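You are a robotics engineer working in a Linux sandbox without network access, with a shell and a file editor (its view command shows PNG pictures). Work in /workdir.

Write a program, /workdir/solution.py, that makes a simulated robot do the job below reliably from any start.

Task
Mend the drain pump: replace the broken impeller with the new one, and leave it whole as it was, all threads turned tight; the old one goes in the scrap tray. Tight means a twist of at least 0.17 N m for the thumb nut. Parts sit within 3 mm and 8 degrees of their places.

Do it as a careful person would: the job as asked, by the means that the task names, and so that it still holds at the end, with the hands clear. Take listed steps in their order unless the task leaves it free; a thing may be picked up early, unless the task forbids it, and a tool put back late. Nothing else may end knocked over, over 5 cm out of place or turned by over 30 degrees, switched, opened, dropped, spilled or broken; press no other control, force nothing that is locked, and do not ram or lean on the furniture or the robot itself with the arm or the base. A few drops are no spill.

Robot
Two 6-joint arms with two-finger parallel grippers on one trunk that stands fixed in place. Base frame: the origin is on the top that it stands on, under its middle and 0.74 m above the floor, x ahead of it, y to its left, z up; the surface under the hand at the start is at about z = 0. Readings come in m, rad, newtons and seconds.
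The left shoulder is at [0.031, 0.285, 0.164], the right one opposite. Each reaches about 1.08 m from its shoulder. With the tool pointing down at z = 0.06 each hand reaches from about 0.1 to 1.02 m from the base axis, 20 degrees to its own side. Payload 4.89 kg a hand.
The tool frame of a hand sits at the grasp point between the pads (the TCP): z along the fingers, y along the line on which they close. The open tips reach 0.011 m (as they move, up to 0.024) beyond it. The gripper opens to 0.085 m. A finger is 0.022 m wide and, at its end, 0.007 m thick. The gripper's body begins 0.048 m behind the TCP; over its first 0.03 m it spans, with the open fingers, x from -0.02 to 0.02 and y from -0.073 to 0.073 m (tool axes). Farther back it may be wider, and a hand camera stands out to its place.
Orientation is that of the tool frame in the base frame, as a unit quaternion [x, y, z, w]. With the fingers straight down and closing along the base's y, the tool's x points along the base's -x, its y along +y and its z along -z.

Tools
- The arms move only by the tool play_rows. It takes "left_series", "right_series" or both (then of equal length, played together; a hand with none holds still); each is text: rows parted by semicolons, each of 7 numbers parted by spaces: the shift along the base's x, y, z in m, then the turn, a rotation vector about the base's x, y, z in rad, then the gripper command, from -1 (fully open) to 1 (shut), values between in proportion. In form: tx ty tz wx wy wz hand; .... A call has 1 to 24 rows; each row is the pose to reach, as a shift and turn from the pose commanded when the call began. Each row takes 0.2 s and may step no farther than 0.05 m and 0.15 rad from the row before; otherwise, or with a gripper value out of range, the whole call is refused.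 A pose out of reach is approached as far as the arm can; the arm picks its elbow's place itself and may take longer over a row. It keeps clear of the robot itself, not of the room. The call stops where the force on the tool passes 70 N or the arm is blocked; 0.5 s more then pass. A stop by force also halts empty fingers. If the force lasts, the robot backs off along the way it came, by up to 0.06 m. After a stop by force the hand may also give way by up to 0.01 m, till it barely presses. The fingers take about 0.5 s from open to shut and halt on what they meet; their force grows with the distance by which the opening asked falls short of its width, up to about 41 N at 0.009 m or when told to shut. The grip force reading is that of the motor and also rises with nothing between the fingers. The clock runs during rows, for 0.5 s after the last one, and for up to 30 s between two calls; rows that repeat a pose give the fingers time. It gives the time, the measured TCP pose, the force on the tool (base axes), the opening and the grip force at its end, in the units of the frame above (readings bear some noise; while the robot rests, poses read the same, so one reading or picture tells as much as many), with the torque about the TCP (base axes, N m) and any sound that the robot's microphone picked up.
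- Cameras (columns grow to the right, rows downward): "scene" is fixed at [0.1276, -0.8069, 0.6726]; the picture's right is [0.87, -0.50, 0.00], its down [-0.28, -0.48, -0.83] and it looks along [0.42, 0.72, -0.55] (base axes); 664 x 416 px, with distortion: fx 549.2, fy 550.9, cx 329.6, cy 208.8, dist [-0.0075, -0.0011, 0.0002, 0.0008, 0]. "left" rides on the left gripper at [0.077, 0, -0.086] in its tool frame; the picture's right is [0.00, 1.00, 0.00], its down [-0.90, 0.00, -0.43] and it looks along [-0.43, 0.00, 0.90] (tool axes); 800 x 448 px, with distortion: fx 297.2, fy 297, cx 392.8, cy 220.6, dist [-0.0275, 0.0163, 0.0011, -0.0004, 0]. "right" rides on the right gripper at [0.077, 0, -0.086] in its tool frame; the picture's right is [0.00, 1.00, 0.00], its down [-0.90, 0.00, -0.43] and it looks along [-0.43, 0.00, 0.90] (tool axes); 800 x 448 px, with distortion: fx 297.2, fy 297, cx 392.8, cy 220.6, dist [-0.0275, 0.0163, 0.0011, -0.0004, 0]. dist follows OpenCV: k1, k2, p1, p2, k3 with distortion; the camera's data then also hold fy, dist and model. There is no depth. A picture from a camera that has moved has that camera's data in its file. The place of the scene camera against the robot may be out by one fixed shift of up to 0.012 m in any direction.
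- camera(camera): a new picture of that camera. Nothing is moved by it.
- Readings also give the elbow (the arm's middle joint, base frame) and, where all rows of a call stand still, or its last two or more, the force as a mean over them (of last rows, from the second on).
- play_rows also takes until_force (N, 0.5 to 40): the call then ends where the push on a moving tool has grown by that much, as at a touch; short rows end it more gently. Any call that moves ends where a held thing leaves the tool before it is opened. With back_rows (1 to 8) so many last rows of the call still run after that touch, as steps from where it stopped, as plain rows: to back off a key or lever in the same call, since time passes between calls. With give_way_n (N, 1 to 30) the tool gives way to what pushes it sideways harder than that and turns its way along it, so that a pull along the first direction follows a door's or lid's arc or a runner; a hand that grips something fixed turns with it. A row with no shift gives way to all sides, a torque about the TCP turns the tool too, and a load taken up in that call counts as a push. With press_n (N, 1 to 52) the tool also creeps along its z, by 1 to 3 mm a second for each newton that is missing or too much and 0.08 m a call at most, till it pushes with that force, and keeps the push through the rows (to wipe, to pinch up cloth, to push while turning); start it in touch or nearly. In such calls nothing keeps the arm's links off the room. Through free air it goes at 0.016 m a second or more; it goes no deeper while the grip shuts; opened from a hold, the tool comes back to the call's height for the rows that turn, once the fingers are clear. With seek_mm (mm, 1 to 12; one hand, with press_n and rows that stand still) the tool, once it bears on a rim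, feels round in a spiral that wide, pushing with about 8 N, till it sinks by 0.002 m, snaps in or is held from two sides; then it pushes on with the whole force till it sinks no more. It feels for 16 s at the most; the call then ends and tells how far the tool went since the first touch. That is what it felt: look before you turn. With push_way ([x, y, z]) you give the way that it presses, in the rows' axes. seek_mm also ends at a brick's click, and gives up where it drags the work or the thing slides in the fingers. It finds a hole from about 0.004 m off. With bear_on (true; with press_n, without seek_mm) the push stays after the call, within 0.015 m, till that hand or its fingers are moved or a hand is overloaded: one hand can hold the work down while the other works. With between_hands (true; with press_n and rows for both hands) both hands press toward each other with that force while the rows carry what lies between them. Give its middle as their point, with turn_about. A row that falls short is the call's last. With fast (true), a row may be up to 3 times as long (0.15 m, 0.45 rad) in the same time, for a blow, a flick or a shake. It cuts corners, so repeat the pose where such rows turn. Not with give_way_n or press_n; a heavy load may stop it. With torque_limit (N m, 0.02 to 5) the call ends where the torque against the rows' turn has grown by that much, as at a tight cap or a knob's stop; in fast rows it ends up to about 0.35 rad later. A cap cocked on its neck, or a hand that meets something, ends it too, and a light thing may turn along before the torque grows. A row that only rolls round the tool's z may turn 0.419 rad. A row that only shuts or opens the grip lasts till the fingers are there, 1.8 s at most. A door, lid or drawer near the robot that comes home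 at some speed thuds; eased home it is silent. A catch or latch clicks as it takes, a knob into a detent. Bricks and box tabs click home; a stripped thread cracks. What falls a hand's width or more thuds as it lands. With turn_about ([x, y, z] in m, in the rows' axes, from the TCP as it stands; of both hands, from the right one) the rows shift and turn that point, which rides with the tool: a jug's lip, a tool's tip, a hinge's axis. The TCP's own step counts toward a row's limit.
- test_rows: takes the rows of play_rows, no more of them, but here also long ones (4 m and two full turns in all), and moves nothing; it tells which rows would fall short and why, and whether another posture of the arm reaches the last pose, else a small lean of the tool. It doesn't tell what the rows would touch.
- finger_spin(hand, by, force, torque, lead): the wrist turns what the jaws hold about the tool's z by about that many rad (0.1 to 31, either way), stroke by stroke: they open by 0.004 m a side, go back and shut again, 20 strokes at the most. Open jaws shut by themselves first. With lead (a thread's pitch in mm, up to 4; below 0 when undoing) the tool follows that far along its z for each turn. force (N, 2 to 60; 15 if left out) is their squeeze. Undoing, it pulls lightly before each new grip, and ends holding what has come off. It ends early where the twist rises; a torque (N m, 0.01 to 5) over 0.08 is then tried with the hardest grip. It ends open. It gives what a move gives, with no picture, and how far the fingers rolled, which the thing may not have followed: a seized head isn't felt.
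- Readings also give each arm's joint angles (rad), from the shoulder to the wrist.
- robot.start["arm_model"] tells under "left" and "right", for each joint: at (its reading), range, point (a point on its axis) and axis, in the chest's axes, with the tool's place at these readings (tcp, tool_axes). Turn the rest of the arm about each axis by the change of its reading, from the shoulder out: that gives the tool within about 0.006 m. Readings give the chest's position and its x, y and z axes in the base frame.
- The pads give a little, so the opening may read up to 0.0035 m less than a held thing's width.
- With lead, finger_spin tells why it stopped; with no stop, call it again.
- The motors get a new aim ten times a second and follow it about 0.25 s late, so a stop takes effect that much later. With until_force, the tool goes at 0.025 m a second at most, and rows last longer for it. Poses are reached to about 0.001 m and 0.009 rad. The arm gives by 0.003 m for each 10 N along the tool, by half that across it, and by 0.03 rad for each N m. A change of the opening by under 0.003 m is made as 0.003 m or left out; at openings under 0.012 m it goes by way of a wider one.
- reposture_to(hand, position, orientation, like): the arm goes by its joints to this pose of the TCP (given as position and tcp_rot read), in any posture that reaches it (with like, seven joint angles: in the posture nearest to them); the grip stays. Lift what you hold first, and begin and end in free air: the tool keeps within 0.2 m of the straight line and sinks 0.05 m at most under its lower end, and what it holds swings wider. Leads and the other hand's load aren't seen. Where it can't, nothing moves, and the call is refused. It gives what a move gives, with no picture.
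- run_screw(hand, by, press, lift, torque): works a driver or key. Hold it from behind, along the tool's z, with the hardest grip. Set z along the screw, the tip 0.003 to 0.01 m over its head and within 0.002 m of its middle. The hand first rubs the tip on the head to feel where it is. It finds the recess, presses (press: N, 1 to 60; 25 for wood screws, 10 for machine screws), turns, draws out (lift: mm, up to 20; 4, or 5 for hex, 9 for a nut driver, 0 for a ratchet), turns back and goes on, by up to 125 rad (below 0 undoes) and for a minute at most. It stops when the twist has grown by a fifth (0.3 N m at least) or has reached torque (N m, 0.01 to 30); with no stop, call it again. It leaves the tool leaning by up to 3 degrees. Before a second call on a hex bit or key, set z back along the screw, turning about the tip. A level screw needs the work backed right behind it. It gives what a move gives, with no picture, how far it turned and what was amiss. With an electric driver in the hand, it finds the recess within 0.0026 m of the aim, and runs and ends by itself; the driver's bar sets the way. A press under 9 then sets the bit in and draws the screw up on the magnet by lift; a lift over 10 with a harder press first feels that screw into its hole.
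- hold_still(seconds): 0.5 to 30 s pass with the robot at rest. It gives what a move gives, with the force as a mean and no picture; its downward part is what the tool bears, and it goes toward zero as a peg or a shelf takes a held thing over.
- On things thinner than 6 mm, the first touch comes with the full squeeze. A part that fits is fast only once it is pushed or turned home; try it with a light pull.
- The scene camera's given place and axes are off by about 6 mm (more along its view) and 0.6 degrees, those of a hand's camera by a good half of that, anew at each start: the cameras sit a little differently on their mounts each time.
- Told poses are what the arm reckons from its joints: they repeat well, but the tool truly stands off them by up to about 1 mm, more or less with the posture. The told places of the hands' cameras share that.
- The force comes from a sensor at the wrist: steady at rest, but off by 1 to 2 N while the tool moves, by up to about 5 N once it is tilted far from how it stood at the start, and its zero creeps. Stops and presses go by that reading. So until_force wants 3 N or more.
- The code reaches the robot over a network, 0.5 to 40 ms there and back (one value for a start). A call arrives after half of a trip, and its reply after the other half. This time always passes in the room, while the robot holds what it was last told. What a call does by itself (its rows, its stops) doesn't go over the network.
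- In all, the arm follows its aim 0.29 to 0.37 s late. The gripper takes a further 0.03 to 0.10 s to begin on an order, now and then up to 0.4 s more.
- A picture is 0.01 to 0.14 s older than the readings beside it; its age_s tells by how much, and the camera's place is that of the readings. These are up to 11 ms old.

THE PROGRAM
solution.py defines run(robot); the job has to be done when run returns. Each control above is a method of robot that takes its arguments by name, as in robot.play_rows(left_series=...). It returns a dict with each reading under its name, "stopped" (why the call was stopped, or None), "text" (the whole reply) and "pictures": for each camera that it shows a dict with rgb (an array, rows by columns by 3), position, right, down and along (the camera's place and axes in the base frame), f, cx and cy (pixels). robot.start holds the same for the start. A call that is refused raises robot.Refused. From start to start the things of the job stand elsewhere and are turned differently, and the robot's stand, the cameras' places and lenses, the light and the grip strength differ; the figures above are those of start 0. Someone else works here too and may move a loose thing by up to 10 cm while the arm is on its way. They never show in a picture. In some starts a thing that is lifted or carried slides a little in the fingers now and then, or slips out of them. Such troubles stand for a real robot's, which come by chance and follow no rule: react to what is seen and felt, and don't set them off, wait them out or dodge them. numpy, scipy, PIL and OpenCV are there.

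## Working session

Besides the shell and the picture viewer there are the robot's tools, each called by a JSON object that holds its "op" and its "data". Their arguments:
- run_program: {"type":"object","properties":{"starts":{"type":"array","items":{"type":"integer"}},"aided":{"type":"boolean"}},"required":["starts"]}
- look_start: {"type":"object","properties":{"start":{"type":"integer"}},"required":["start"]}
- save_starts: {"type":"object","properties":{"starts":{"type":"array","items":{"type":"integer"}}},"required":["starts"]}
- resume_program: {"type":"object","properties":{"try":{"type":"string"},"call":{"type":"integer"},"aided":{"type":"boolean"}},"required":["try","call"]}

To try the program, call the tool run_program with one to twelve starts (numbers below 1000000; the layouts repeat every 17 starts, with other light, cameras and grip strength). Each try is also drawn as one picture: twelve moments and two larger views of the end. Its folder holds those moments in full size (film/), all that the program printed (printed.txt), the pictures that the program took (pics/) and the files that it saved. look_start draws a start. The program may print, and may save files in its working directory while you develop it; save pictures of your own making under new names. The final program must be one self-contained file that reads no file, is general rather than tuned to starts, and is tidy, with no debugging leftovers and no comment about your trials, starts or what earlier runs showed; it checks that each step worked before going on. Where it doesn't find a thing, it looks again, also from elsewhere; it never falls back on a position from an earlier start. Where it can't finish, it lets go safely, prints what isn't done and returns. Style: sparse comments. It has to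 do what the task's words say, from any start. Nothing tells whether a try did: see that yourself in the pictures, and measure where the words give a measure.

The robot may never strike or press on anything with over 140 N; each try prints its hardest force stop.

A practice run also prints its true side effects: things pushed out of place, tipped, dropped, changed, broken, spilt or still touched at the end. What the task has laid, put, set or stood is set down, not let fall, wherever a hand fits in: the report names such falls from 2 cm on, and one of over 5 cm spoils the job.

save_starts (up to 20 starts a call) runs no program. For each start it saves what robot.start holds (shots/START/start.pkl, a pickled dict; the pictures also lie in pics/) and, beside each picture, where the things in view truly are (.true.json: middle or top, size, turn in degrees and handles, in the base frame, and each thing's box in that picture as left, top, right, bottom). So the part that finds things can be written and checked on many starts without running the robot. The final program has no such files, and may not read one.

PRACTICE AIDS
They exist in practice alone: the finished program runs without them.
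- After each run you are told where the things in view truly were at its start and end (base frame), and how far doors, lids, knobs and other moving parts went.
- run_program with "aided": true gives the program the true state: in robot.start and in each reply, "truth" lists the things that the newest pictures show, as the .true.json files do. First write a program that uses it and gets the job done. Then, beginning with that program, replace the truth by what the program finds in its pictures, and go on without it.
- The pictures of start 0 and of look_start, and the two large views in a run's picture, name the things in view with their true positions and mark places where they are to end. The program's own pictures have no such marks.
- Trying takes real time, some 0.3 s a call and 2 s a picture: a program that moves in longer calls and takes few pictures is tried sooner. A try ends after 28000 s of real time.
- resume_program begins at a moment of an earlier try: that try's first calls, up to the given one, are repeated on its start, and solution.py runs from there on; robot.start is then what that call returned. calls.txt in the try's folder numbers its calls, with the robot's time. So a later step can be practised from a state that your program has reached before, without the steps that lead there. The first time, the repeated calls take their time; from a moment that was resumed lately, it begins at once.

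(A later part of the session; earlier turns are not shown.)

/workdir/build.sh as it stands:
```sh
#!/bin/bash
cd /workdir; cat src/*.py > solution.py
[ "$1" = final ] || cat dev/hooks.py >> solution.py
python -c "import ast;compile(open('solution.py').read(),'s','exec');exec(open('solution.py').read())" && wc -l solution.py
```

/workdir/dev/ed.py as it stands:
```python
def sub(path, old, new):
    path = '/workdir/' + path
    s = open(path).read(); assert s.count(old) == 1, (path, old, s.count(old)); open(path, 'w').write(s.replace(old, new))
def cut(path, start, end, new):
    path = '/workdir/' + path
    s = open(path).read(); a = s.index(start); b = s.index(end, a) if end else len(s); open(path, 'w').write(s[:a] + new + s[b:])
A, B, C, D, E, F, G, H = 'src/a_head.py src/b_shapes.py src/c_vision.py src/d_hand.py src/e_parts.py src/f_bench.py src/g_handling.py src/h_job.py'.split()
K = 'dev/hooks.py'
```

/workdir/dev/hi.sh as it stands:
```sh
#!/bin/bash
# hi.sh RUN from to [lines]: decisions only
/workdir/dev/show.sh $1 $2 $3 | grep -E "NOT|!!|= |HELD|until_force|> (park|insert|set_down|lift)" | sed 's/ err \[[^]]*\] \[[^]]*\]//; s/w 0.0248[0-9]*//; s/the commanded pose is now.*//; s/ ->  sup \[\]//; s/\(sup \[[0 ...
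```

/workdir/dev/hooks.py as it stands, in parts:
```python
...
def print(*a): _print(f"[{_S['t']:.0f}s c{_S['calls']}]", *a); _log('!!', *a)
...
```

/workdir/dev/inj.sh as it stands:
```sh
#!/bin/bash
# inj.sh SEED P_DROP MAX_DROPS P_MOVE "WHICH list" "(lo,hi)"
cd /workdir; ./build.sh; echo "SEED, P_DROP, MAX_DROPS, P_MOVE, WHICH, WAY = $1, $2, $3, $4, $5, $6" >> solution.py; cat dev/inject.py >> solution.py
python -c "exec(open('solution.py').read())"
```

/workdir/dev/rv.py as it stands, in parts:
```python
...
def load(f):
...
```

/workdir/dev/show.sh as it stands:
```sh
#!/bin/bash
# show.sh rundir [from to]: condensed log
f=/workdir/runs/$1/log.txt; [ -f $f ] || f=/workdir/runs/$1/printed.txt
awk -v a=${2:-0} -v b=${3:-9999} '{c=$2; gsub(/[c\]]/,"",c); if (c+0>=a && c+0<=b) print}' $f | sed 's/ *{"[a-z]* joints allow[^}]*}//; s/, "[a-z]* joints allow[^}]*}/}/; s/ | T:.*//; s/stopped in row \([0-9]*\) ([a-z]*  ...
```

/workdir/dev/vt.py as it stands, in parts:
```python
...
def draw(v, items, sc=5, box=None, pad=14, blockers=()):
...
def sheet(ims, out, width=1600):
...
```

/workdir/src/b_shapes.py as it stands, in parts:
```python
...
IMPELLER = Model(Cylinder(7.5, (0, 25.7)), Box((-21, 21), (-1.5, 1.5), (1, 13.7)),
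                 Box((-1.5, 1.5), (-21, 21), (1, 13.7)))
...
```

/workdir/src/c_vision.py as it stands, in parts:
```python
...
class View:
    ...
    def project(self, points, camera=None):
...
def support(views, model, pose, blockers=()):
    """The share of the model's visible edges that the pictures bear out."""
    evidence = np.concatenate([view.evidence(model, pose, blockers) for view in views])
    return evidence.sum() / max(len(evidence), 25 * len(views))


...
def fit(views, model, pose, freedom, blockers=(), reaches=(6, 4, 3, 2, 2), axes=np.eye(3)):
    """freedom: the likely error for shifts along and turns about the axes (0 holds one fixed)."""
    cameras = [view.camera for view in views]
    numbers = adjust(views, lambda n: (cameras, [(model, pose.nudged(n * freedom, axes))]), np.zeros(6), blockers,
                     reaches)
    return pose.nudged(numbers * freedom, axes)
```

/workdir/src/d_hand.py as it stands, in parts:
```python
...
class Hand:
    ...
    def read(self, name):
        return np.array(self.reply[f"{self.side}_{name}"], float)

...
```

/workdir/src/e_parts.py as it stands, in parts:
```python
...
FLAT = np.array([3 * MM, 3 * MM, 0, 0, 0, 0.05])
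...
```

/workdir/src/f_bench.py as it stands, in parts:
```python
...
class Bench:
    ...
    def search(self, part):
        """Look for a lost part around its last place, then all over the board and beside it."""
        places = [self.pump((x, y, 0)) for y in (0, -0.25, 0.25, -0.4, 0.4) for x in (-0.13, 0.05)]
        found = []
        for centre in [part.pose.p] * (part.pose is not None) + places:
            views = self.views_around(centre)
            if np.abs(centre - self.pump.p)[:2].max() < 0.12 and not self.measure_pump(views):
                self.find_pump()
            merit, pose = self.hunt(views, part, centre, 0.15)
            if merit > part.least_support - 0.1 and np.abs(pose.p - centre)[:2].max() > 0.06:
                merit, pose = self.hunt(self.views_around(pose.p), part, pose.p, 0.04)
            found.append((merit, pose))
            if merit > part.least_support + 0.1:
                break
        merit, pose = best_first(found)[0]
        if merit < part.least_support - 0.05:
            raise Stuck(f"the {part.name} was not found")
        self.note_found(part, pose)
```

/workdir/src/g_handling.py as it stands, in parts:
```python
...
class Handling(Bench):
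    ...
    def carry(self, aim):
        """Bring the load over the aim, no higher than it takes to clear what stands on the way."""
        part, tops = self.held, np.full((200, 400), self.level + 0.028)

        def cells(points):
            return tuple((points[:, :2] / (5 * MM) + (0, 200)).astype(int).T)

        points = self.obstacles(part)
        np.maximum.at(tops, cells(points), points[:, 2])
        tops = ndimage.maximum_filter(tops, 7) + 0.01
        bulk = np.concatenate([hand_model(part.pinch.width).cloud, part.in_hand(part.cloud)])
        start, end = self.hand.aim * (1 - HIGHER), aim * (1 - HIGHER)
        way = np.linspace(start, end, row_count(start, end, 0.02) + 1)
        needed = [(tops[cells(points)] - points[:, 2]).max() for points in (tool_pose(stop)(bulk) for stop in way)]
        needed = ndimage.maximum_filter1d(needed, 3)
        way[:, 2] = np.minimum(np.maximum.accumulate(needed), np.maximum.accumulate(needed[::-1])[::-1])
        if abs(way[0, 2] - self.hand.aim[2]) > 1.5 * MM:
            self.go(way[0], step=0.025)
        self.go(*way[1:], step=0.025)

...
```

```bash
cd /workdir; dev/show.sh 026_start12 288 306 | sed 's/ err \[[^]]*\] \[[^]]*\]//' | cut -c1-170 | head -24; grep -h LOOK runs/026_start12/log.txt | sed -n 62,72p | tr ';' '\n' | grep nut | uniq | head; echo; dev/hi.sh 026_start5 124 262 60
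```

```text
[543s c288]  LOOK v062
[543s c288]  = spot right thumb nut -> True sup [0.82, 0.82] [264.6 -105.5 10.1] yaw -0.0 tilt 0.0
[544s c289]  ~r n=2  to [264.6 -105.5 53.5] [0.0 0.0 10.0] F[0.1 -0.5 1.0] Mz 0.02 gap 34.1  
[546s c290]  ~r n=5 {'until_force': 6} to [264.6 -105.5 37.6] [0.0 0.0 10.0] F[0.4 -0.3 1.1] Mz 0.04 gap 34.1  
[547s c291]  ~r n=2  to [264.6 -105.5 37.6] [0.0 0.0 10.0] F[0.3 -0.9 1.2] Mz 0.03 gap 24.1  
[547s c292]  LOOK v063
[547s c292] = hold right thumb nut ->  sup [] in hand [0.8 -0.4 27.9] [0.1 -0.1 10.1]
[547s c292] > lift right thumb nut
[549s c293]  ~r n=3 {'until_force': 6.5} to [264.6 -105.5 41.6] [0.0 0.0 10.0] F[0.5 -0.3 0.0] Mz -0.01 gap 24.1  
[549s c293] > fit_nut right thumb nut
[549s c293]  > insert right thumb nut
[549s c293]   > carry 
[550s c294]    ~r n=3  to [264.6 -105.5 76.0] [0.0 0.0 10.0] F[0.1 -0.7 -0.4] Mz 0.0 gap 24.1  
[550s c294]    !! INJECT drop right thumb nut [-0.0 -56.0 134.2]
[553s c295]    ~r n=13  to [395.0 -126.3 172.2] [0.1 0.1 10.4] F[0.4 -0.8 0.1] Mz 0.02 gap 37.2  {'heard': 'thud'}
[555s c296]    ~r n=2  to [395.0 -126.3 172.2] [0.1 0.1 10.4] F[0.4 -0.8 0.1] Mz 0.02 gap 0.0  {'heard': 'thud, thud'}
[555s c296] !! Trying again: the right thumb nut slipped from the fingers.
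[555s c296] > grasp right thumb nut
[555s c296]  > search right thumb nut
[556s c297]   ~r n=3  to [395.0 -126.3 230.1] [0.1 0.1 10.4] F[0.3 -0.5 0.1] Mz 0.02 gap 0.0  
[559s c298]   ~r n=14  to [394.6 -66.2 230.1] [0.0 0.0 -90.0] F[0.4 -0.3 0.4] Mz 0.02 gap 0.0  
[559s c299]   LOOK v064
[563s c300]   ~r n=13  to [334.6 -126.2 230.1] [0.0 0.0 0.0] F[0.3 -0.3 0.2] Mz 0.01 gap 0.0  
[563s c301]   LOOK v065
 thumb nut [263 -32 17] 174.0/0
 thumb nut [264 -105 17] 175.0/0
 thumb nut [263 -32 17] 174.0/0
 thumb nut [264 -105 17] 175.0/0
 thumb nut [263 -32 17] 174.0/0
 thumb nut [-1307 -579 -732] 110.0/0
 thumb nut [263 -32 17] 174.0/0
 thumb nut [-1307 -579 -732] 110.0/0
 thumb nut [263 -32 17] 174.0/0
 thumb nut [-1307 -579 -732] 110.0/0

[c124] !! Trying again: the housing slipped from the fingers.
[c133] = measure_pump -> True sup [0.67] [394.7 -70.4 8.8] yaw 0.6 tilt 0.0 
[c133] = hunt housing -> sup [0.39, 0.38, 0.38] merit 0.38 [380.2 -67.2 47.5] yaw -99.2 tilt 17.2
[c142] = hunt housing -> sup [0.39, 0.37, 0.37] merit 0.36 [400.1 -66.9 60.1] yaw -36.3 tilt 40.1
[c151] = measure_pump -> True sup [0.69] [394.6 -70.9 8.8] yaw 0.4 tilt 0.0 
[c151] = hunt housing -> sup [0.4, 0.38, 0.38] merit 0.38 [403.6 -72.5 49.2] yaw 87.3 tilt 17.2
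[c160] = hunt housing -> sup [0.59, 0.51, 0.48] merit 0.52 [293.6 -344.3 44.9] yaw -155.9 tilt 90.2
[c169] = hunt housing -> sup [0.46, 0.45, 0.42] merit 0.42 [293.3 -344.8 44.8] yaw 23.2 tilt 90.0
[c178] = hunt housing -> sup [0.58, 0.51, 0.5] merit 0.51 [293.7 -344.4 44.8] yaw -158.0 tilt 89.7
[c187] = hunt housing -> sup [0.21, 0.21, 0.2] merit 0.21 [232.6 83.9 48.9] yaw 179.1 tilt 90.0
[c196] = hunt housing -> sup [0.25, 0.24, 0.24] merit 0.24 [547.8 84.6 14.1] yaw 121.9 tilt 17.2
[c205] = hunt housing -> sup [0.36, 0.16, 0.41] merit 0.41 [293.0 -344.4 44.8] yaw 24.0 tilt 90.0
[c214] = hunt housing -> sup [0.57, 0.49, 0.49] merit 0.50 [293.6 -344.2 44.8] yaw -157.1 tilt 89.9
[c223] = hunt housing -> sup [0.26, 0.26, 0.25] merit 0.26 [461.1 -322.0 61.3] yaw 49.8 tilt 122.0
[c232] = hunt housing -> sup [0.18, 0.18, 0.17] merit 0.18 [141.6 368.4 66.1] yaw -96.3 tilt 180.0
[c241] = hunt housing -> sup [0.14, 0.13, 0.13] merit 0.13 [466.8 325.8 39.9] yaw 96.5 tilt 90.0
[c241] = plan_grip housing [315.6 -332.4 52.9] [-16.0 29.4 19.3] in part [4.2 7.3 24.9] w 0.07200000000000001
[c244] = spot housing -> True sup [0.55] [293.2 -345.0 44.9] yaw -155.4 tilt 90.2
[c244] = plan_grip housing [315.0 -332.9 52.9] [-16.0 29.4 19.9] in part [4.2 7.3 24.9] w 0.07200000000000001
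[c247] = spot housing -> True sup [0.55] [293.6 -344.1 44.9] yaw -155.7 tilt 90.2
[c249] ~r n=12 {'until_force': 6} to [315.6 -332.1 52.9] [-16.0 29.4 19.6] F[0.7 1.0 0.3] Mz 0.01 gap 84.8 
[c251] = hold housing in hand [17.0 -0.5 20.1] [-61.8 35.6 -107.2]
[c251] > lift housing
[c252] ~r n=3 {'until_force': 6.5} to [315.6 -332.1 56.9] [-16.0 29.4 19.6] F[1.0 1.4 -0.3] Mz 0.01 gap 72.0 
[c252] > park housing
[c255] HELD pump housing [-15.1 -15.8 12.5] tilt 10 yaw -59.0
[c255] = follow_slide housing -> sup [0.23, 0.75, 0.77] in hand [17.0 0.8 20.8] [-61.8 35.6 -107.2]
[c255] > set_down housing
[c257] ~r n=10 {'until_force': 5.0} to [265.3 -281.8 49.7] [-0.0 -49.9 -90.0] F[1.5 0.6 -0.3] Mz -0.15 gap 72.0 
[c258] ~r n=8 {'until_force': 5.0} to [265.3 -281.8 35.7] [-0.0 -49.9 -90.0] F[1.6 -0.3 1.0] Mz -0.19 gap 72.0 NOT r6 force
[c260] !! Trying again: the housing does not stand upright yet.
```

```bash
cd /workdir && cat > /tmp/e1.py <<'E'
exec(open('/workdir/dev/ed.py').read())
sub(F, 'if merit > part.least_support + 0.1:', 'if merit > part.least_support + 0.03:')
sub(F, 'if merit < part.least_support - 0.05:', 'if merit < part.least_support - 0.06:')
sub(G, 'ndimage.maximum_filter(tops, 7) + 0.01', 'ndimage.maximum_filter(tops, 5) + 0.009')
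E
python /tmp/e1.py; dev/inj.sh 2 0.6 4 0.2 "['impeller','plate']" "(0.0,0.2)"
```

```text
1575 solution.py
```

{"op": "run_program", "data": {"starts": [16,2,11,4,12,7], "aided": true}}

```text
start 16: the program ran to its end; ended at 982 s after 525 calls; force stops 0; side effects: none; picture: runs/027_start16/film.png
truly, at the start (base frame, m): pump housing middle [0.376, -0.07, 0.104], turned -90.0 degrees; clamp plate middle [0.394, -0.07, 0.111], turned -90.0 degrees; new impeller middle [0.375, 0.152, 0.022], turned -72.0 degrees; thumb nut middle [0.394, -0.014, 0.117], turned -90.0 degrees; thumb nut middle [0.394, -0.126, 0.117], turned -90.0 degrees; scrap tray top [0.434, -0.29, 0.013], turned -90.0 degrees; scrap tray middle [0.434, -0.29, 0.022], turned -90.0 degrees; pump leaflet middle [0.63, -0.051, 0.133], turned -91.0 degrees; pump motor middle [0.391, -0.07, 0.066], turned -90.0 degrees; pump board middle [0.364, -0.07, 0.009], turned -90.0 degrees
truly, at the end (base frame, m): pump housing middle [0.377, -0.071, 0.104], turned -90.0 degrees; clamp plate middle [0.394, -0.071, 0.111], turned -90.0 degrees; new impeller middle [0.395, -0.071, 0.086], turned 0.0 degrees; thumb nut middle [0.395, -0.015, 0.117], turned 65.0 degrees; thumb nut middle [0.395, -0.127, 0.117], turned 115.0 degrees; broken impeller middle [0.432, -0.29, 0.026], turned 135.0 degrees; scrap tray top [0.435, -0.29, 0.013], turned -90.0 degrees; pump motor middle [0.392, -0.071, 0.066], turned -90.0 degrees; pump board middle [0.365, -0.07, 0.009], turned -90.0 degrees; pump leaflet middle [0.63, -0.051, 0.133], turned -91.0 degrees; scrap tray middle [0.435, -0.29, 0.022], turned -90.0 degrees
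[334s c170] INJECT drop broken impeller [17.2 -100.8 106.9]
[338s c172] Trying again: the broken impeller slipped from the fingers.
[418s c213] INJECT drop new impeller [-13.5 147.7 37.0]
[421s c215] Trying again: the new impeller slipped from the fingers.
[479s c238] INJECT drop new impeller [-9.3 107.8 91.2]
[483s c240] Trying again: the new impeller slipped from the fingers.
[540s c261] INJECT drop new impeller [-9.3 109.2 46.7]
[543s c263] Trying again: the new impeller slipped from the fingers.
[672s c333] INJECT belief right thumb nut [267.3 -193.9 8.4]
[981s c524] The pump is mended.

start 2: the program ran to its end; ended at 1268 s after 438 calls; force stops 6, the hardest at 109 N; side effects: drain pump worn was dropped, not set down; picture: runs/027_start2/film.png
truly, at the start (base frame, m): pump housing middle [0.376, -0.07, 0.104], turned -90.0 degrees; clamp plate middle [0.394, -0.07, 0.111], turned -90.0 degrees; new impeller middle [0.407, 0.197, 0.022], turned 55.0 degrees; thumb nut middle [0.394, -0.014, 0.117], turned -90.0 degrees; thumb nut middle [0.394, -0.126, 0.117], turned -90.0 degrees; scrap tray top [0.396, -0.216, 0.013], turned 173.0 degrees; pump leaflet middle [0.632, -0.101, 0.133], turned -89.0 degrees; pump motor middle [0.391, -0.07, 0.066], turned -90.0 degrees; pump board middle [0.364, -0.07, 0.009], turned -90.0 degrees; scrap tray middle [0.396, -0.216, 0.022], turned 173.0 degrees
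truly, at the end (base frame, m): pump housing middle [0.246, -0.209, 0.042], turned -90.0 degrees; clamp plate middle [0.284, 0.09, 0.016], turned -90.0 degrees; new impeller middle [0.407, 0.197, 0.022], turned 55.0 degrees; thumb nut middle [0.263, -0.029, 0.017], turned 175.0 degrees; thumb nut middle [0.263, -0.104, 0.017], turned 173.0 degrees; broken impeller middle [0.368, -0.314, 0.021], turned 121.0 degrees; scrap tray top [0.396, -0.216, 0.013], turned 173.0 degrees; pump motor middle [0.391, -0.07, 0.066], turned -90.0 degrees; pump board middle [0.364, -0.07, 0.009], turned -90.0 degrees; scrap tray middle [0.396, -0.216, 0.022], turned 173.0 degrees; pump leaflet middle [0.632, -0.101, 0.133], turned -89.0 degrees
[238s c103] INJECT drop clamp plate [-77.1 112.2 105.0]
[243s c105] Trying again: the clamp plate slipped from the fingers.
[294s c127] INJECT drop clamp plate [-92.1 133.2 39.5]
[297s c129] Trying again: the clamp plate slipped from the fingers.
[432s c209] INJECT drop broken impeller [-1.9 -119.1 79.3]
[437s c211] Trying again: the broken impeller slipped from the fingers.
[1266s c437] Stopped: the broken impeller could not be gripped. Not done: put the broken impeller in the tray; press on the new impeller; put back the housing; put back the plate; screw on the thumb nuts; tighten the thumb nuts; check the whole pump.

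start 11: the program ran to its end; ended at 1095 s after 588 calls; force stops 0; side effects: none; picture: runs/027_start11/film.png
truly, at the start (base frame, m): pump housing middle [0.376, -0.17, 0.104], turned -90.0 degrees; clamp plate middle [0.394, -0.17, 0.111], turned -90.0 degrees; new impeller middle [0.373, 0.037, 0.022], turned 28.0 degrees; thumb nut middle [0.394, -0.114, 0.117], turned -90.0 degrees; thumb nut middle [0.394, -0.226, 0.117], turned -90.0 degrees; broken impeller middle [0.394, -0.17, 0.086], turned -90.0 degrees; scrap tray top [0.434, -0.39, 0.013], turned -90.0 degrees; scrap tray middle [0.434, -0.39, 0.022], turned -90.0 degrees; pump leaflet middle [0.632, -0.17, 0.133], turned -90.0 degrees; pump motor middle [0.391, -0.17, 0.066], turned -90.0 degrees; pump board middle [0.364, -0.17, 0.009], turned -90.0 degrees; teal t-shirt middle [0.194, -0.687, 0.032], its own corners (two of the hem, then the upper outer ends) [[0.199, -0.766, 0.001], [0.191, -0.694, 0.001], [0.293, -0.638, 0.001], [0.118, -0.742, 0.001]], the middle of its top edge [0.217, -0.603, 0.005], 21% lying open
truly, at the end (base frame, m): pump housing middle [0.375, -0.168, 0.104], turned -91.0 degrees; clamp plate middle [0.394, -0.168, 0.111], turned 90.0 degrees; new impeller middle [0.395, -0.169, 0.086], turned 180.0 degrees; thumb nut middle [0.395, -0.113, 0.117], turned 81.0 degrees; thumb nut middle [0.395, -0.225, 0.117], turned 104.0 degrees; broken impeller middle [0.431, -0.389, 0.026], turned 163.0 degrees; scrap tray top [0.434, -0.389, 0.013], turned -90.0 degrees; pump motor middle [0.392, -0.169, 0.066], turned -90.0 degrees; pump board middle [0.364, -0.169, 0.009], turned -90.0 degrees; pump leaflet middle [0.632, -0.17, 0.133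], turned -90.0 degrees; scrap tray middle [0.434, -0.389, 0.022], turned -90.0 degrees
[231s c103] INJECT drop clamp plate [-23.7 29.1 137.7]
[235s c105] Trying again: the clamp plate slipped from the fingers.
[482s c252] Trying again: the new impeller needs a better grip.
[555s c307] INJECT drop clamp plate [-51.4 207.2 37.4]
[559s c309] Trying again: the clamp plate slipped from the fingers.
[606s c331] INJECT drop clamp plate [-40.0 161.3 79.8]
[610s c333] Trying again: the clamp plate slipped from the fingers.
[670s c355] INJECT drop clamp plate [-32.9 132.7 122.4]
[674s c357] Trying again: the clamp plate slipped from the fingers.
[1093s c587] The pump is mended.

start 4: the program ran to its end; ended at 1342 s after 615 calls; force stops 0; side effects: none; picture: runs/027_start4/film.png
truly, at the start (base frame, m): pump housing middle [0.376, -0.07, 0.104], turned -90.0 degrees; clamp plate middle [0.394, -0.07, 0.111], turned -90.0 degrees; new impeller middle [0.409, 0.082, 0.022], turned 43.0 degrees; thumb nut middle [0.394, -0.014, 0.117], turned -90.0 degrees; thumb nut middle [0.394, -0.126, 0.117], turned -90.0 degrees; scrap tray top [0.402, -0.206, 0.013], turned -173.0 degrees; pump leaflet middle [0.636, -0.033, 0.133], turned -90.0 degrees; scrap tray middle [0.402, -0.206, 0.022], turned -173.0 degrees; pump motor middle [0.391, -0.07, 0.066], turned -90.0 degrees; pump board middle [0.364, -0.07, 0.009], turned -90.0 degrees
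truly, at the end (base frame, m): pump housing middle [0.376, -0.071, 0.104], turned -91.0 degrees; clamp plate middle [0.393, -0.071, 0.111], turned -91.0 degrees; new impeller middle [0.394, -0.071, 0.086], turned -90.0 degrees; thumb nut middle [0.395, -0.015, 0.117], turned 68.0 degrees; thumb nut middle [0.394, -0.127, 0.117], turned 84.0 degrees; broken impeller middle [0.403, -0.209, 0.026], turned 90.0 degrees; scrap tray top [0.403, -0.206, 0.013], turned -173.0 degrees; pump motor middle [0.391, -0.071, 0.066], turned -90.0 degrees; pump board middle [0.365, -0.07, 0.009], turned -90.0 degrees; scrap tray middle [0.403, -0.206, 0.022], turned -173.0 degrees; pump leaflet middle [0.636, -0.033, 0.133], turned -90.0 degrees
[328s c163] INJECT drop broken impeller [5.3 -103.6 103.9]
[332s c165] Trying again: the broken impeller slipped from the fingers.
[938s c375] INJECT drop clamp plate [-81.4 101.3 103.2]
[942s c377] Trying again: the clamp plate slipped from the fingers.
[1340s c614] The pump is mended.

start 12: the program ran to its end; ended at 922 s after 519 calls; force stops 0; side effects: none; picture: runs/027_start12/film.png
truly, at the start (base frame, m): pump housing middle [0.376, -0.07, 0.104], turned -90.0 degrees; clamp plate middle [0.394, -0.07, 0.111], turned -90.0 degrees; new impeller middle [0.415, 0.182, 0.022], turned -103.0 degrees; thumb nut middle [0.394, -0.014, 0.117], turned -90.0 degrees; thumb nut middle [0.394, -0.126, 0.117], turned -90.0 degrees; scrap tray top [0.438, -0.208, 0.013], turned -168.0 degrees; pump leaflet middle [0.632, -0.047, 0.133], turned -90.0 degrees; pump motor middle [0.391, -0.07, 0.066], turned -90.0 degrees; scrap tray middle [0.438, -0.208, 0.022], turned -168.0 degrees; pump board middle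 [0.364, -0.07, 0.009], turned -90.0 degrees
truly, at the end (base frame, m): pump housing middle [0.375, -0.072, 0.104], turned -91.0 degrees; clamp plate middle [0.393, -0.072, 0.111], turned -90.0 degrees; new impeller middle [0.394, -0.071, 0.086], turned -91.0 degrees; thumb nut middle [0.394, -0.015, 0.117], turned 76.0 degrees; thumb nut middle [0.393, -0.127, 0.117], turned 100.0 degrees; broken impeller middle [0.437, -0.207, 0.026], turned -45.0 degrees; scrap tray top [0.438, -0.209, 0.013], turned -168.0 degrees; pump motor middle [0.391, -0.071, 0.066], turned -90.0 degrees; pump board middle [0.364, -0.071, 0.009], turned -90.0 degrees; pump leaflet middle [0.632, -0.047, 0.133], turned -90.0 degrees; scrap tray middle [0.438, -0.209, 0.022], turned -168.0 degrees
[234s c105] INJECT drop clamp plate [-80.6 117.1 82.5]
[239s c107] Trying again: the clamp plate slipped from the fingers.
[375s c188] INJECT drop broken impeller [32.2 -102.6 86.2]
[380s c190] Trying again: the broken impeller slipped from the fingers.
[460s c232] INJECT drop new impeller [11.9 137.4 37.0]
[464s c234] Trying again: the new impeller slipped from the fingers.
[920s c518] The pump is mended.

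start 7: the program ran to its end; ended at 878 s after 486 calls; force stops 0; side effects: none; picture: runs/027_start7/film.png
truly, at the start (base frame, m): pump housing middle [0.376, -0.07, 0.104], turned -90.0 degrees; clamp plate middle [0.394, -0.07, 0.111], turned -90.0 degrees; new impeller middle [0.375, 0.071, 0.022], turned -106.0 degrees; thumb nut middle [0.394, -0.014, 0.117], turned -90.0 degrees; thumb nut middle [0.394, -0.126, 0.117], turned -90.0 degrees; scrap tray top [0.434, -0.29, 0.013], turned -90.0 degrees; scrap tray middle [0.434, -0.29, 0.022], turned -90.0 degrees; pump leaflet middle [0.634, -0.068, 0.133], turned -90.0 degrees; pump motor middle [0.391, -0.07, 0.066], turned -90.0 degrees; pump board middle [0.364, -0.07, 0.009], turned -90.0 degrees
truly, at the end (base frame, m): pump housing middle [0.376, -0.067, 0.104], turned -90.0 degrees; clamp plate middle [0.393, -0.067, 0.111], turned -90.0 degrees; new impeller middle [0.394, -0.068, 0.086], turned -1.0 degrees; thumb nut middle [0.394, -0.012, 0.117], turned 71.0 degrees; thumb nut middle [0.394, -0.124, 0.117], turned 103.0 degrees; broken impeller middle [0.432, -0.288, 0.026], turned -179.0 degrees; scrap tray top [0.434, -0.289, 0.013], turned -90.0 degrees; pump motor middle [0.391, -0.068, 0.066], turned -90.0 degrees; pump board middle [0.364, -0.068, 0.009], turned -90.0 degrees; pump leaflet middle [0.634, -0.068, 0.133], turned -90.0 degrees; scrap tray middle [0.434, -0.289, 0.022], turned -90.0 degrees
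[244s c103] INJECT drop clamp plate [-82.8 101.9 103.2]
[249s c105] Trying again: the clamp plate slipped from the fingers.
[619s c313] INJECT belief left thumb nut [293.4 -113.0 8.7]
[876s c485] The pump is mended.
```

```bash
cd /workdir; W=210 dev/hi.sh 027_start2 211 330 70 | grep -v measure_pump | head -48; grep -h LOOK runs/027_start2/log.txt | tr ';' '\n' | grep broken | uniq | tail -5
```

```text
[c211] !! Trying again: the broken impeller slipped from the fingers.
[c221] = hunt broken impeller -> sup [0.37, 0.37, 0.36] merit 0.35 [357.4 -62.7 129.3] yaw -41.1 tilt 180.0
[c230] = hunt broken impeller -> sup [0.32, 0.32, 0.32] merit 0.32 [342.2 -92.7 20.6] yaw 29.7 tilt 57.3
[c239] = hunt broken impeller -> sup [0.42, 0.41, 0.41] merit 0.41 [377.3 -26.8 50.5] yaw -5.1 tilt 22.9
[c248] = hunt broken impeller -> sup [0.39, 0.38, 0.38] merit 0.39 [385.7 -33.3 80.8] yaw -29.1 tilt 90.0
[c248] = plan_grip broken impeller [408.6 -46.0 103.5] [0.0 10.0 150.9] in part [-16.1 16.1 26.1] w 0.0148
[c251] = spot broken impeller -> False sup [0.34] [385.7 -33.3 80.8] yaw -29.1 tilt 90.0
[c261] = hunt broken impeller -> sup [0.36, 0.36, 0.36] merit 0.36 [396.1 -38.9 90.0] yaw -1.3 tilt 180.0
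[c270] = hunt broken impeller -> sup [0.4, 0.39, 0.38] merit 0.40 [375.5 -117.5 60.0] yaw 116.7 tilt 57.3
[c279] = hunt broken impeller -> sup [0.4, 0.4, 0.4] merit 0.40 [406.9 -113.0 72.7] yaw -46.6 tilt 22.9
[c279] = plan_grip broken impeller [411.6 -128.9 110.4] [22.9 0.0 0.7] in part [3.2 3.2 41.0] w 0.0148
[c282] = spot broken impeller -> False sup [0.33] [406.9 -113.0 72.7] yaw -46.6 tilt 22.9
[c291] = hunt broken impeller -> sup [0.35, 0.34, 0.34] merit 0.34 [422.6 -46.3 66.5] yaw -46.6 tilt 22.9
[c300] = hunt broken impeller -> sup [0.37, 0.36, 0.36] merit 0.36 [422.8 -33.4 72.6] yaw -101.4 tilt 57.3
[c309] = hunt broken impeller -> sup [0.38, 0.38, 0.38] merit 0.38 [376.3 -112.7 66.1] yaw -136.6 tilt 22.9
[c318] = hunt broken impeller -> sup [0.44, 0.4, 0.4] merit 0.39 [413.6 -125.4 72.3] yaw 120.8 tilt 57.3
[c318] = plan_grip broken impeller [412.4 -96.1 103.8] [0.0 -7.3 -87.6] in part [-7.5 7.5 41.7] w 0.0148
[c322] = spot broken impeller -> False sup [0.26] [413.6 -125.4 72.3] yaw 120.8 tilt 57.3
 broken impeller [394 -70 86] -90.0/0
 broken impeller [394 -69 86] -90.0/0
 broken impeller [368 -314 21] 121.0/117
```

View /workdir/runs/027_start2/film.png

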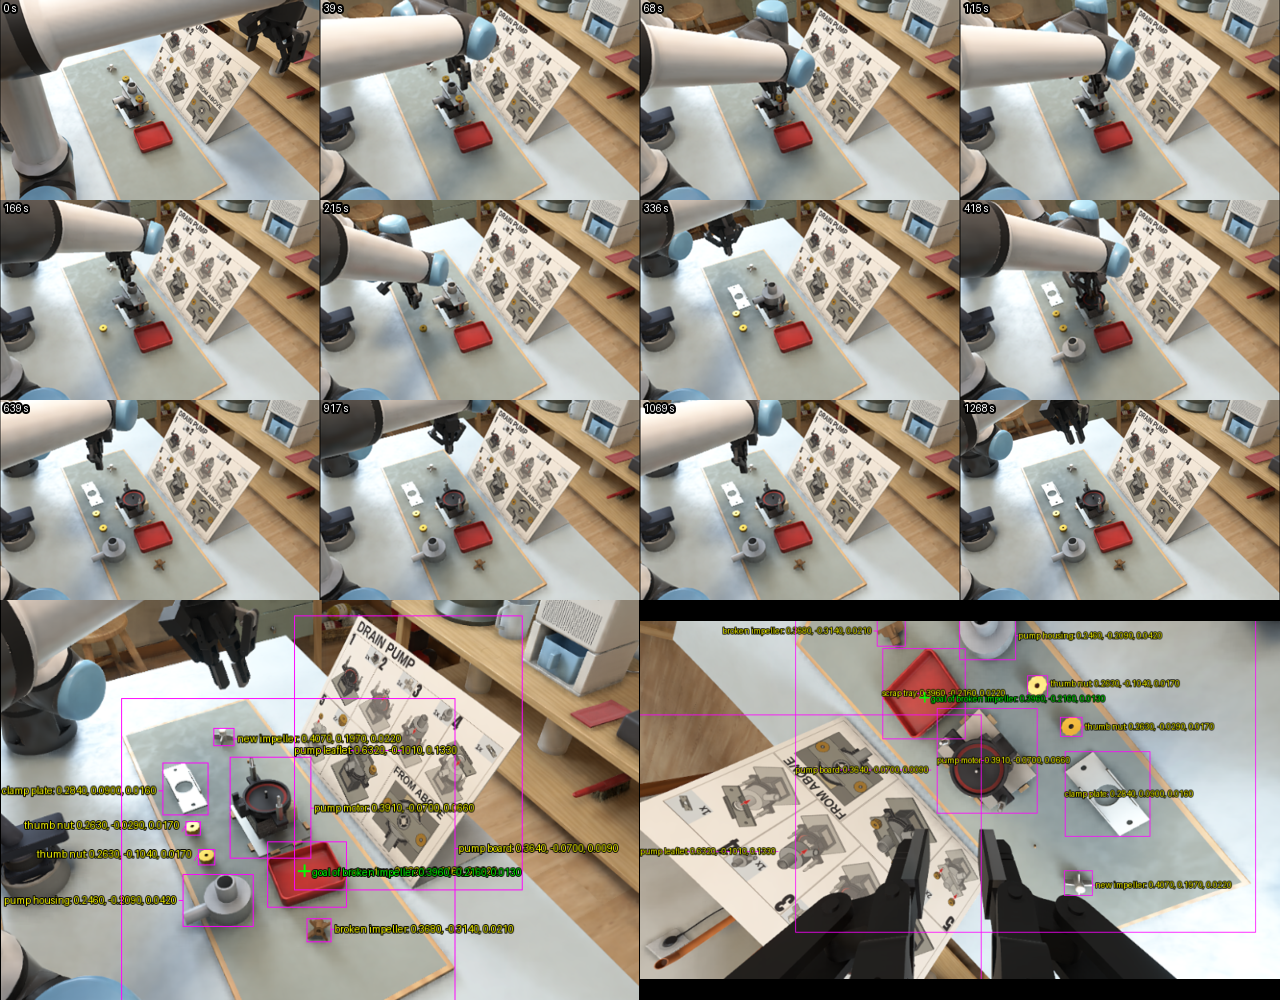

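```bash
cd /workdir && dev/show.sh 027_start2 211 440 | grep -B1 -E "NOT" | grep -vE "^--" | sed 's/ err \[[^]]*\] \[[^]]*\]//' | cut -c1-200 | head -14; cat > /tmp/t1.py <<'E'
exec(open('/workdir/dev/rv.py').read())
import re
ims=[]
for run in ('024_start1','024_start2','024_start3','024_start11','024_start13','024_start9'):
    R=f'/workdir/runs/{run}/'
    for f in sorted(glob.glob(R+'v*.pkl')):
        d=pickle.load(open(f,'rb'))
        T=[t for t in d['truth'] if t['name']=='broken impeller' and 'centre' in t]
        if T and T[0]['centre'][2]<.03 and not d['held']:
            job,v=load(f); p=fit([v],IMPELLER,job.old.pose,FLAT)
            print(run,T[0],round(support([v],IMPELLER,p),2)); ims.append(draw(v,[(IMPELLER,p)],sc=5)); break
R='/workdir/runs/027_start2/'
for f in sorted(glob.glob(R+'v*.pkl'))[46:52]:
    job,v=load(f); c=v.project(np.array([.368,-.314,.021])).astype(int)
    if 30<c[0]<770 and 30<c[1]<420: ims.append(cv2.resize(v.raw[c[1]-30:c[1]+30,c[0]-30:c[0]+30],None,fx=5,fy=5,interpolation=cv2.INTER_CUBIC))
sheet(ims,'/tmp/m.png',1700)
E
python /tmp/t1.py
```

```text
[1227s c411]  ~r n=4  to [365.9 -51.3 208.6] [-16.0 6.5 44.5] F[0.7 0.8 0.3] Mz -0.07 gap 0.0  
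[1229s c412]  ~r n=5  to [365.9 -51.3 74.2] [-16.0 6.5 44.5] F[0.2 0.9 3.2] Mz -0.08 gap 26.0 NOT r5 the force on the tool passed its limit at 70 N (the readings are from after the {'stops so far': '1
[1235s c416]  ~r n=4  to [365.4 -52.6 208.6] [-16.0 6.5 44.6] F[0.7 0.1 -0.2] Mz -0.05 gap 26.0  {'stops so far': '1, the hardest at 70 N'}
[1236s c417]  ~r n=5  to [365.4 -52.6 74.2] [-16.0 6.5 44.6] F[0.3 0.9 5.0] Mz -0.05 gap 26.0 NOT r5 the force on the tool passed its limit at 95 N (the readings are from after the {'stops so far': '2
[1242s c421]  ~r n=4  to [365.4 -52.1 208.6] [-16.0 6.5 44.9] F[0.4 0.5 -0.3] Mz -0.05 gap 26.0  {'stops so far': '2, the hardest at 95 N'}
[1244s c422]  ~r n=5  to [365.4 -52.1 74.2] [-16.0 6.5 44.9] F[-0.5 -0.3 5.7] Mz -0.08 gap 26.0 NOT r5 the force on the tool passed its limit at 71 N (the readings are from after the {'stops so far': 
[1250s c426]  ~r n=4  to [365.5 -52.2 208.6] [-16.0 6.5 44.7] F[0.5 0.8 0.7] Mz -0.06 gap 26.0  {'stops so far': '3, the hardest at 95 N'}
[1251s c427]  ~r n=5  to [365.5 -52.2 74.2] [-16.0 6.5 44.7] F[0.5 0.0 5.5] Mz -0.05 gap 26.0 NOT r5 the force on the tool passed its limit at 70 N (the readings are from after the {'stops so far': '4
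[1258s c431]  ~r n=4  to [364.9 -51.9 208.6] [-16.0 6.5 45.1] F[1.1 0.2 0.1] Mz -0.07 gap 26.0  {'stops so far': '4, the hardest at 95 N'}
[1259s c432]  ~r n=5  to [364.9 -51.9 74.2] [-16.0 6.5 45.1] F[0.0 0.3 5.5] Mz -0.08 gap 26.0 NOT r5 the force on the tool passed its limit at 70 N (the readings are from after the {'stops so far': '5
[1265s c436]  ~r n=4  to [365.1 -52.0 208.6] [-16.0 6.5 45.1] F[0.9 0.3 -0.4] Mz -0.07 gap 26.0  {'stops so far': '5, the hardest at 95 N'}
[1266s c437]  ~r n=5  to [365.1 -52.0 74.2] [-16.0 6.5 45.1] F[2.1 -1.3 0.8] Mz -0.08 gap 26.7 NOT r5 the force on the tool passed its limit at 109 N (the readings are from after th {'stops so far': '
024_start1 {'name': 'broken impeller', 'centre': [0.431, -0.289, 0.026], 'size': [0.042, 0.042, 0.026], 'yaw': 180.0, 'tilt': 0, 'foot_top_z': [0.013, 0.039]} 0.7
024_start2 {'name': 'broken impeller', 'centre': [0.394, -0.217, 0.026], 'size': [0.042, 0.042, 0.026], 'yaw': -90.0, 'tilt': 0, 'foot_top_z': [0.013, 0.039]} 0.72
024_start3 {'name': 'broken impeller', 'centre': [0.433, -0.29, 0.026], 'size': [0.042, 0.042, 0.026], 'yaw': 180.0, 'tilt': 0, 'foot_top_z': [0.013, 0.039]} 0.72
024_start11 {'name': 'broken impeller', 'centre': [0.431, -0.39, 0.026], 'size': [0.042, 0.042, 0.026], 'yaw': -180.0, 'tilt': 0, 'foot_top_z': [0.013, 0.039]} 0.64
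024_start13 {'name': 'broken impeller', 'centre': [0.431, -0.34, 0.026], 'size': [0.042, 0.042, 0.026], 'yaw': 180.0, 'tilt': 0, 'foot_top_z': [0.013, 0.039]} 0.73
024_start9 {'name': 'broken impeller', 'centre': [0.431, -0.289, 0.026], 'size': [0.042, 0.042, 0.026], 'yaw': 180.0, 'tilt': 0, 'foot_top_z': [0.013, 0.039]} 0.71
```

View /tmp/m.png

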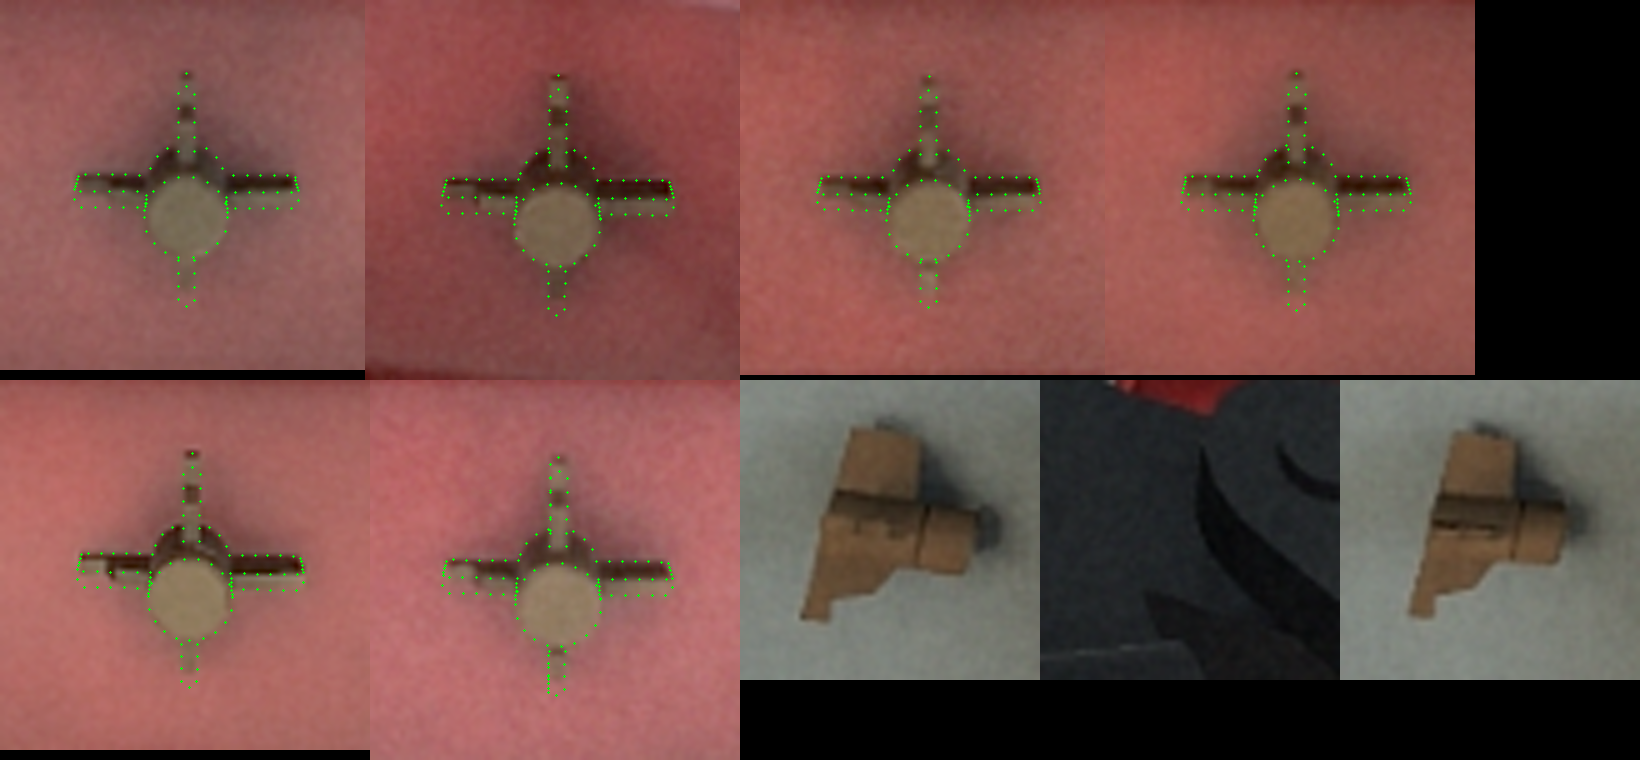

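```bash
cd /workdir && W=200 dev/hi.sh 027_start11 205 256 30; echo; dev/hi.sh 027_start4 165 300 60 | grep -E "hunt|spot|NOT|!!" | cut -c1-150
```

```text
[c205] ~l n=9 {'until_force': 5.0} to [394.1 -139.4 85.3] [0.0 -57.3 -89.4] F[-0.8 0.7 4.2] Mz 0.04 gap 60.4 NOT r6 force
[c224] HELD broken impeller [1.6 -0.8 26.3] tilt 0 yaw 163.0
[c224] = follow_slide broken impeller -> sup [0.3, 0.37, 0.39] in hand [0.6 0.3 41.0] [-0.1 -0.1 90.0]
[c224] = spot scrap tray -> True sup [0.55, 0.55] [432.2 -388.9 8.3] yaw 90.1 tilt 0.0
[c224] > set_down broken impeller
[c226] ~r n=8 {'until_force': 5.0} to [432.8 -389.2 61.3] [0.0 0.0 0.0] F[-0.2 0.0 0.2] Mz 0.01 gap 14.9 
[c227] ~r n=8 {'until_force': 5.0} to [432.8 -389.2 47.3] [0.0 0.0 0.0] F[-0.2 0.7 0.9] Mz 0.02 gap 14.9 NOT r6 force
[c231] = spot scrap tray -> True sup [0.71, 0.63] [433.6 -388.6 8.3] yaw 90.2 tilt 0.0
[c231] = plan_grip new impeller [372.8 38.2 49.3] [0.0 0.0 118.4] in part [0.0 0.0 41.0] w 0.0148
[c233] = spot new impeller -> True sup [0.75, 0.47, 0.33] [373.7 38.3 8.3] yaw 28.1 tilt 0.0
[c233] = plan_grip new impeller [373.7 38.3 49.3] [0.0 0.0 118.1] in part [0.0 0.0 41.0] w 0.0148
[c236] = spot new impeller -> True sup [0.7, 0.32, 0.22] [373.1 38.2 8.3] yaw 28.3 tilt 0.0
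[c238] ~r n=5 {'until_force': 6} to [373.1 38.2 49.3] [0.0 0.0 118.3] F[-0.2 0.9 0.3] Mz 0.04 gap 26.4 
[c240] = hold new impeller in hand [0.2 -0.1 40.7] [-0.1 -0.0 89.7]
[c240] > lift new impeller
[c241] ~r n=3 {'until_force': 6.5} to [373.1 38.2 53.3] [0.0 0.0 118.3] F[-0.3 0.8 -0.8] Mz -0.01 gap 14.9 
[c241] > insert new impeller
[c244] HELD new impeller [0.4 -0.3 26.4] tilt 1 yaw -81.0
[c244] = follow_slide new impeller -> sup [0.31, 0.36, 0.39] in hand [0.6 -0.4 42.4] [5.8 5.6 86.5]
[c244] = measure_pump -> True sup [0.68] [394.8 -169.0 8.3] yaw 0.0 tilt 0.0 
[c244] > park new impeller
[c247] HELD new impeller [0.1 -0.5 26.8] tilt 7 yaw -84.0
[c247] = spot left thumb nut -> True sup [0.74, 0.74] [264.9 -23.4 8.3] yaw -0.0 tilt 0.0
[c247] = follow_slide new impeller -> sup [0.3, 0.37, 0.47] in hand [-1.8 -0.3 46.1] [5.2 4.6 83.0]
[c247] > set_down new impeller
[c249] ~r n=8 {'until_force': 5.0} to [297.9 -68.6 61.9] [0.8 -6.4 -6.8] F[-1.1 0.5 0.2] Mz 0.0 gap 14.9 
[c250] ~r n=8 {'until_force': 5.0} to [297.9 -68.6 47.9] [0.8 -6.4 -6.8] F[-0.5 0.5 -0.2] Mz 0.05 gap 14.9 NOT r8 force
[c252] !! Trying again: the new impeller needs a better grip.
[c252] = plan_grip new impeller [304.8 -68.3 49.3] [0.0 0.0 -0.0] in part [0.0 0.0 41.0] w 0.0148
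[c255] = spot new impeller -> True sup [0.81, 0.2, 0.41] [300.8 -67.5 8.3] yaw 2.9 tilt 0.0

[c165] !! Trying again: the broken impeller slipped from the fingers.
[c175] = hunt broken impeller -> sup [0.31, 0.31, 0.31] merit 0.29 [361.4 -62.3 133.9] yaw -134.5 tilt 180.0
[c184] = hunt broken impeller -> sup [0.35, 0.31, 0.3] merit 0.30 [355.3 -100.9 24.4] yaw 57.3 tilt 90.0
[c193] = hunt broken impeller -> sup [0.41, 0.37, 0.36] merit 0.37 [378.5 -28.9 51.1] yaw -5.1 tilt 22.9
[c202] = hunt broken impeller -> sup [0.4, 0.38, 0.38] merit 0.40 [388.6 -27.4 77.1] yaw -36.0 tilt 126.1
[c205] = spot broken impeller -> False sup [0.34] [388.6 -27.4 77.1] yaw -36.0 tilt 126.1
[c214] = hunt broken impeller -> sup [0.3, 0.3, 0.29] merit 0.30 [393.1 -146.4 15.7] yaw -130.0 tilt 22.9
[c223] = hunt broken impeller -> sup [0.34, 0.33, 0.31] merit 0.34 [383.7 -136.7 60.3] yaw -87.6 tilt 22.9
[c232] = hunt broken impeller -> sup [0.39, 0.36, 0.36] merit 0.35 [373.1 -28.4 59.1] yaw 10.0 tilt 57.3
[c241] = hunt broken impeller -> sup [0.34, 0.34, 0.34] merit 0.34 [411.9 -31.5 71.1] yaw -68.6 tilt 180.0
[c250] = hunt broken impeller -> sup [0.35, 0.35, 0.32] merit 0.32 [347.0 -72.6 81.2] yaw 26.9 tilt 57.3
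[c259] = hunt broken impeller -> sup [0.38, 0.37, 0.35] merit 0.37 [361.0 -71.4 15.7] yaw 179.2 tilt 22.9
[c268] = hunt broken impeller -> sup [0.68, 0.68, 0.68] merit 0.62 [418.9 -357.9 8.4] yaw -150.0 tilt 0.0
[c277] = hunt broken impeller -> sup [0.66, 0.66, 0.66] merit 0.62 [418.5 -358.2 8.4] yaw -149.8 tilt 0.0
[c281] = spot broken impeller -> True sup [0.47, 0.69] [418.3 -358.0 8.4] yaw -149.4 tilt 0.0
[c284] = spot broken impeller -> True sup [0.23, 0.69] [418.8 -358.3 8.4] yaw -149.6 tilt 0.0
[c292] = spot scrap tray -> True sup [0.55, 0.25, 0.2] [402.8 -208.9 8.4] yaw 7.1 tilt 0.0
[c295] ~r n=8 {'until_force': 5.0} to [402.4 -209.3 48.3] [0.0 0.0 90.0] F[-1.2 0.4 0.8] Mz 0.01 gap 14.8 NOT r7 force
[c299] = spot scrap tray -> True sup [0.63, 0.28, 0.17] [402.7 -209.2 8.4] yaw 7.0 tilt 0.0
```

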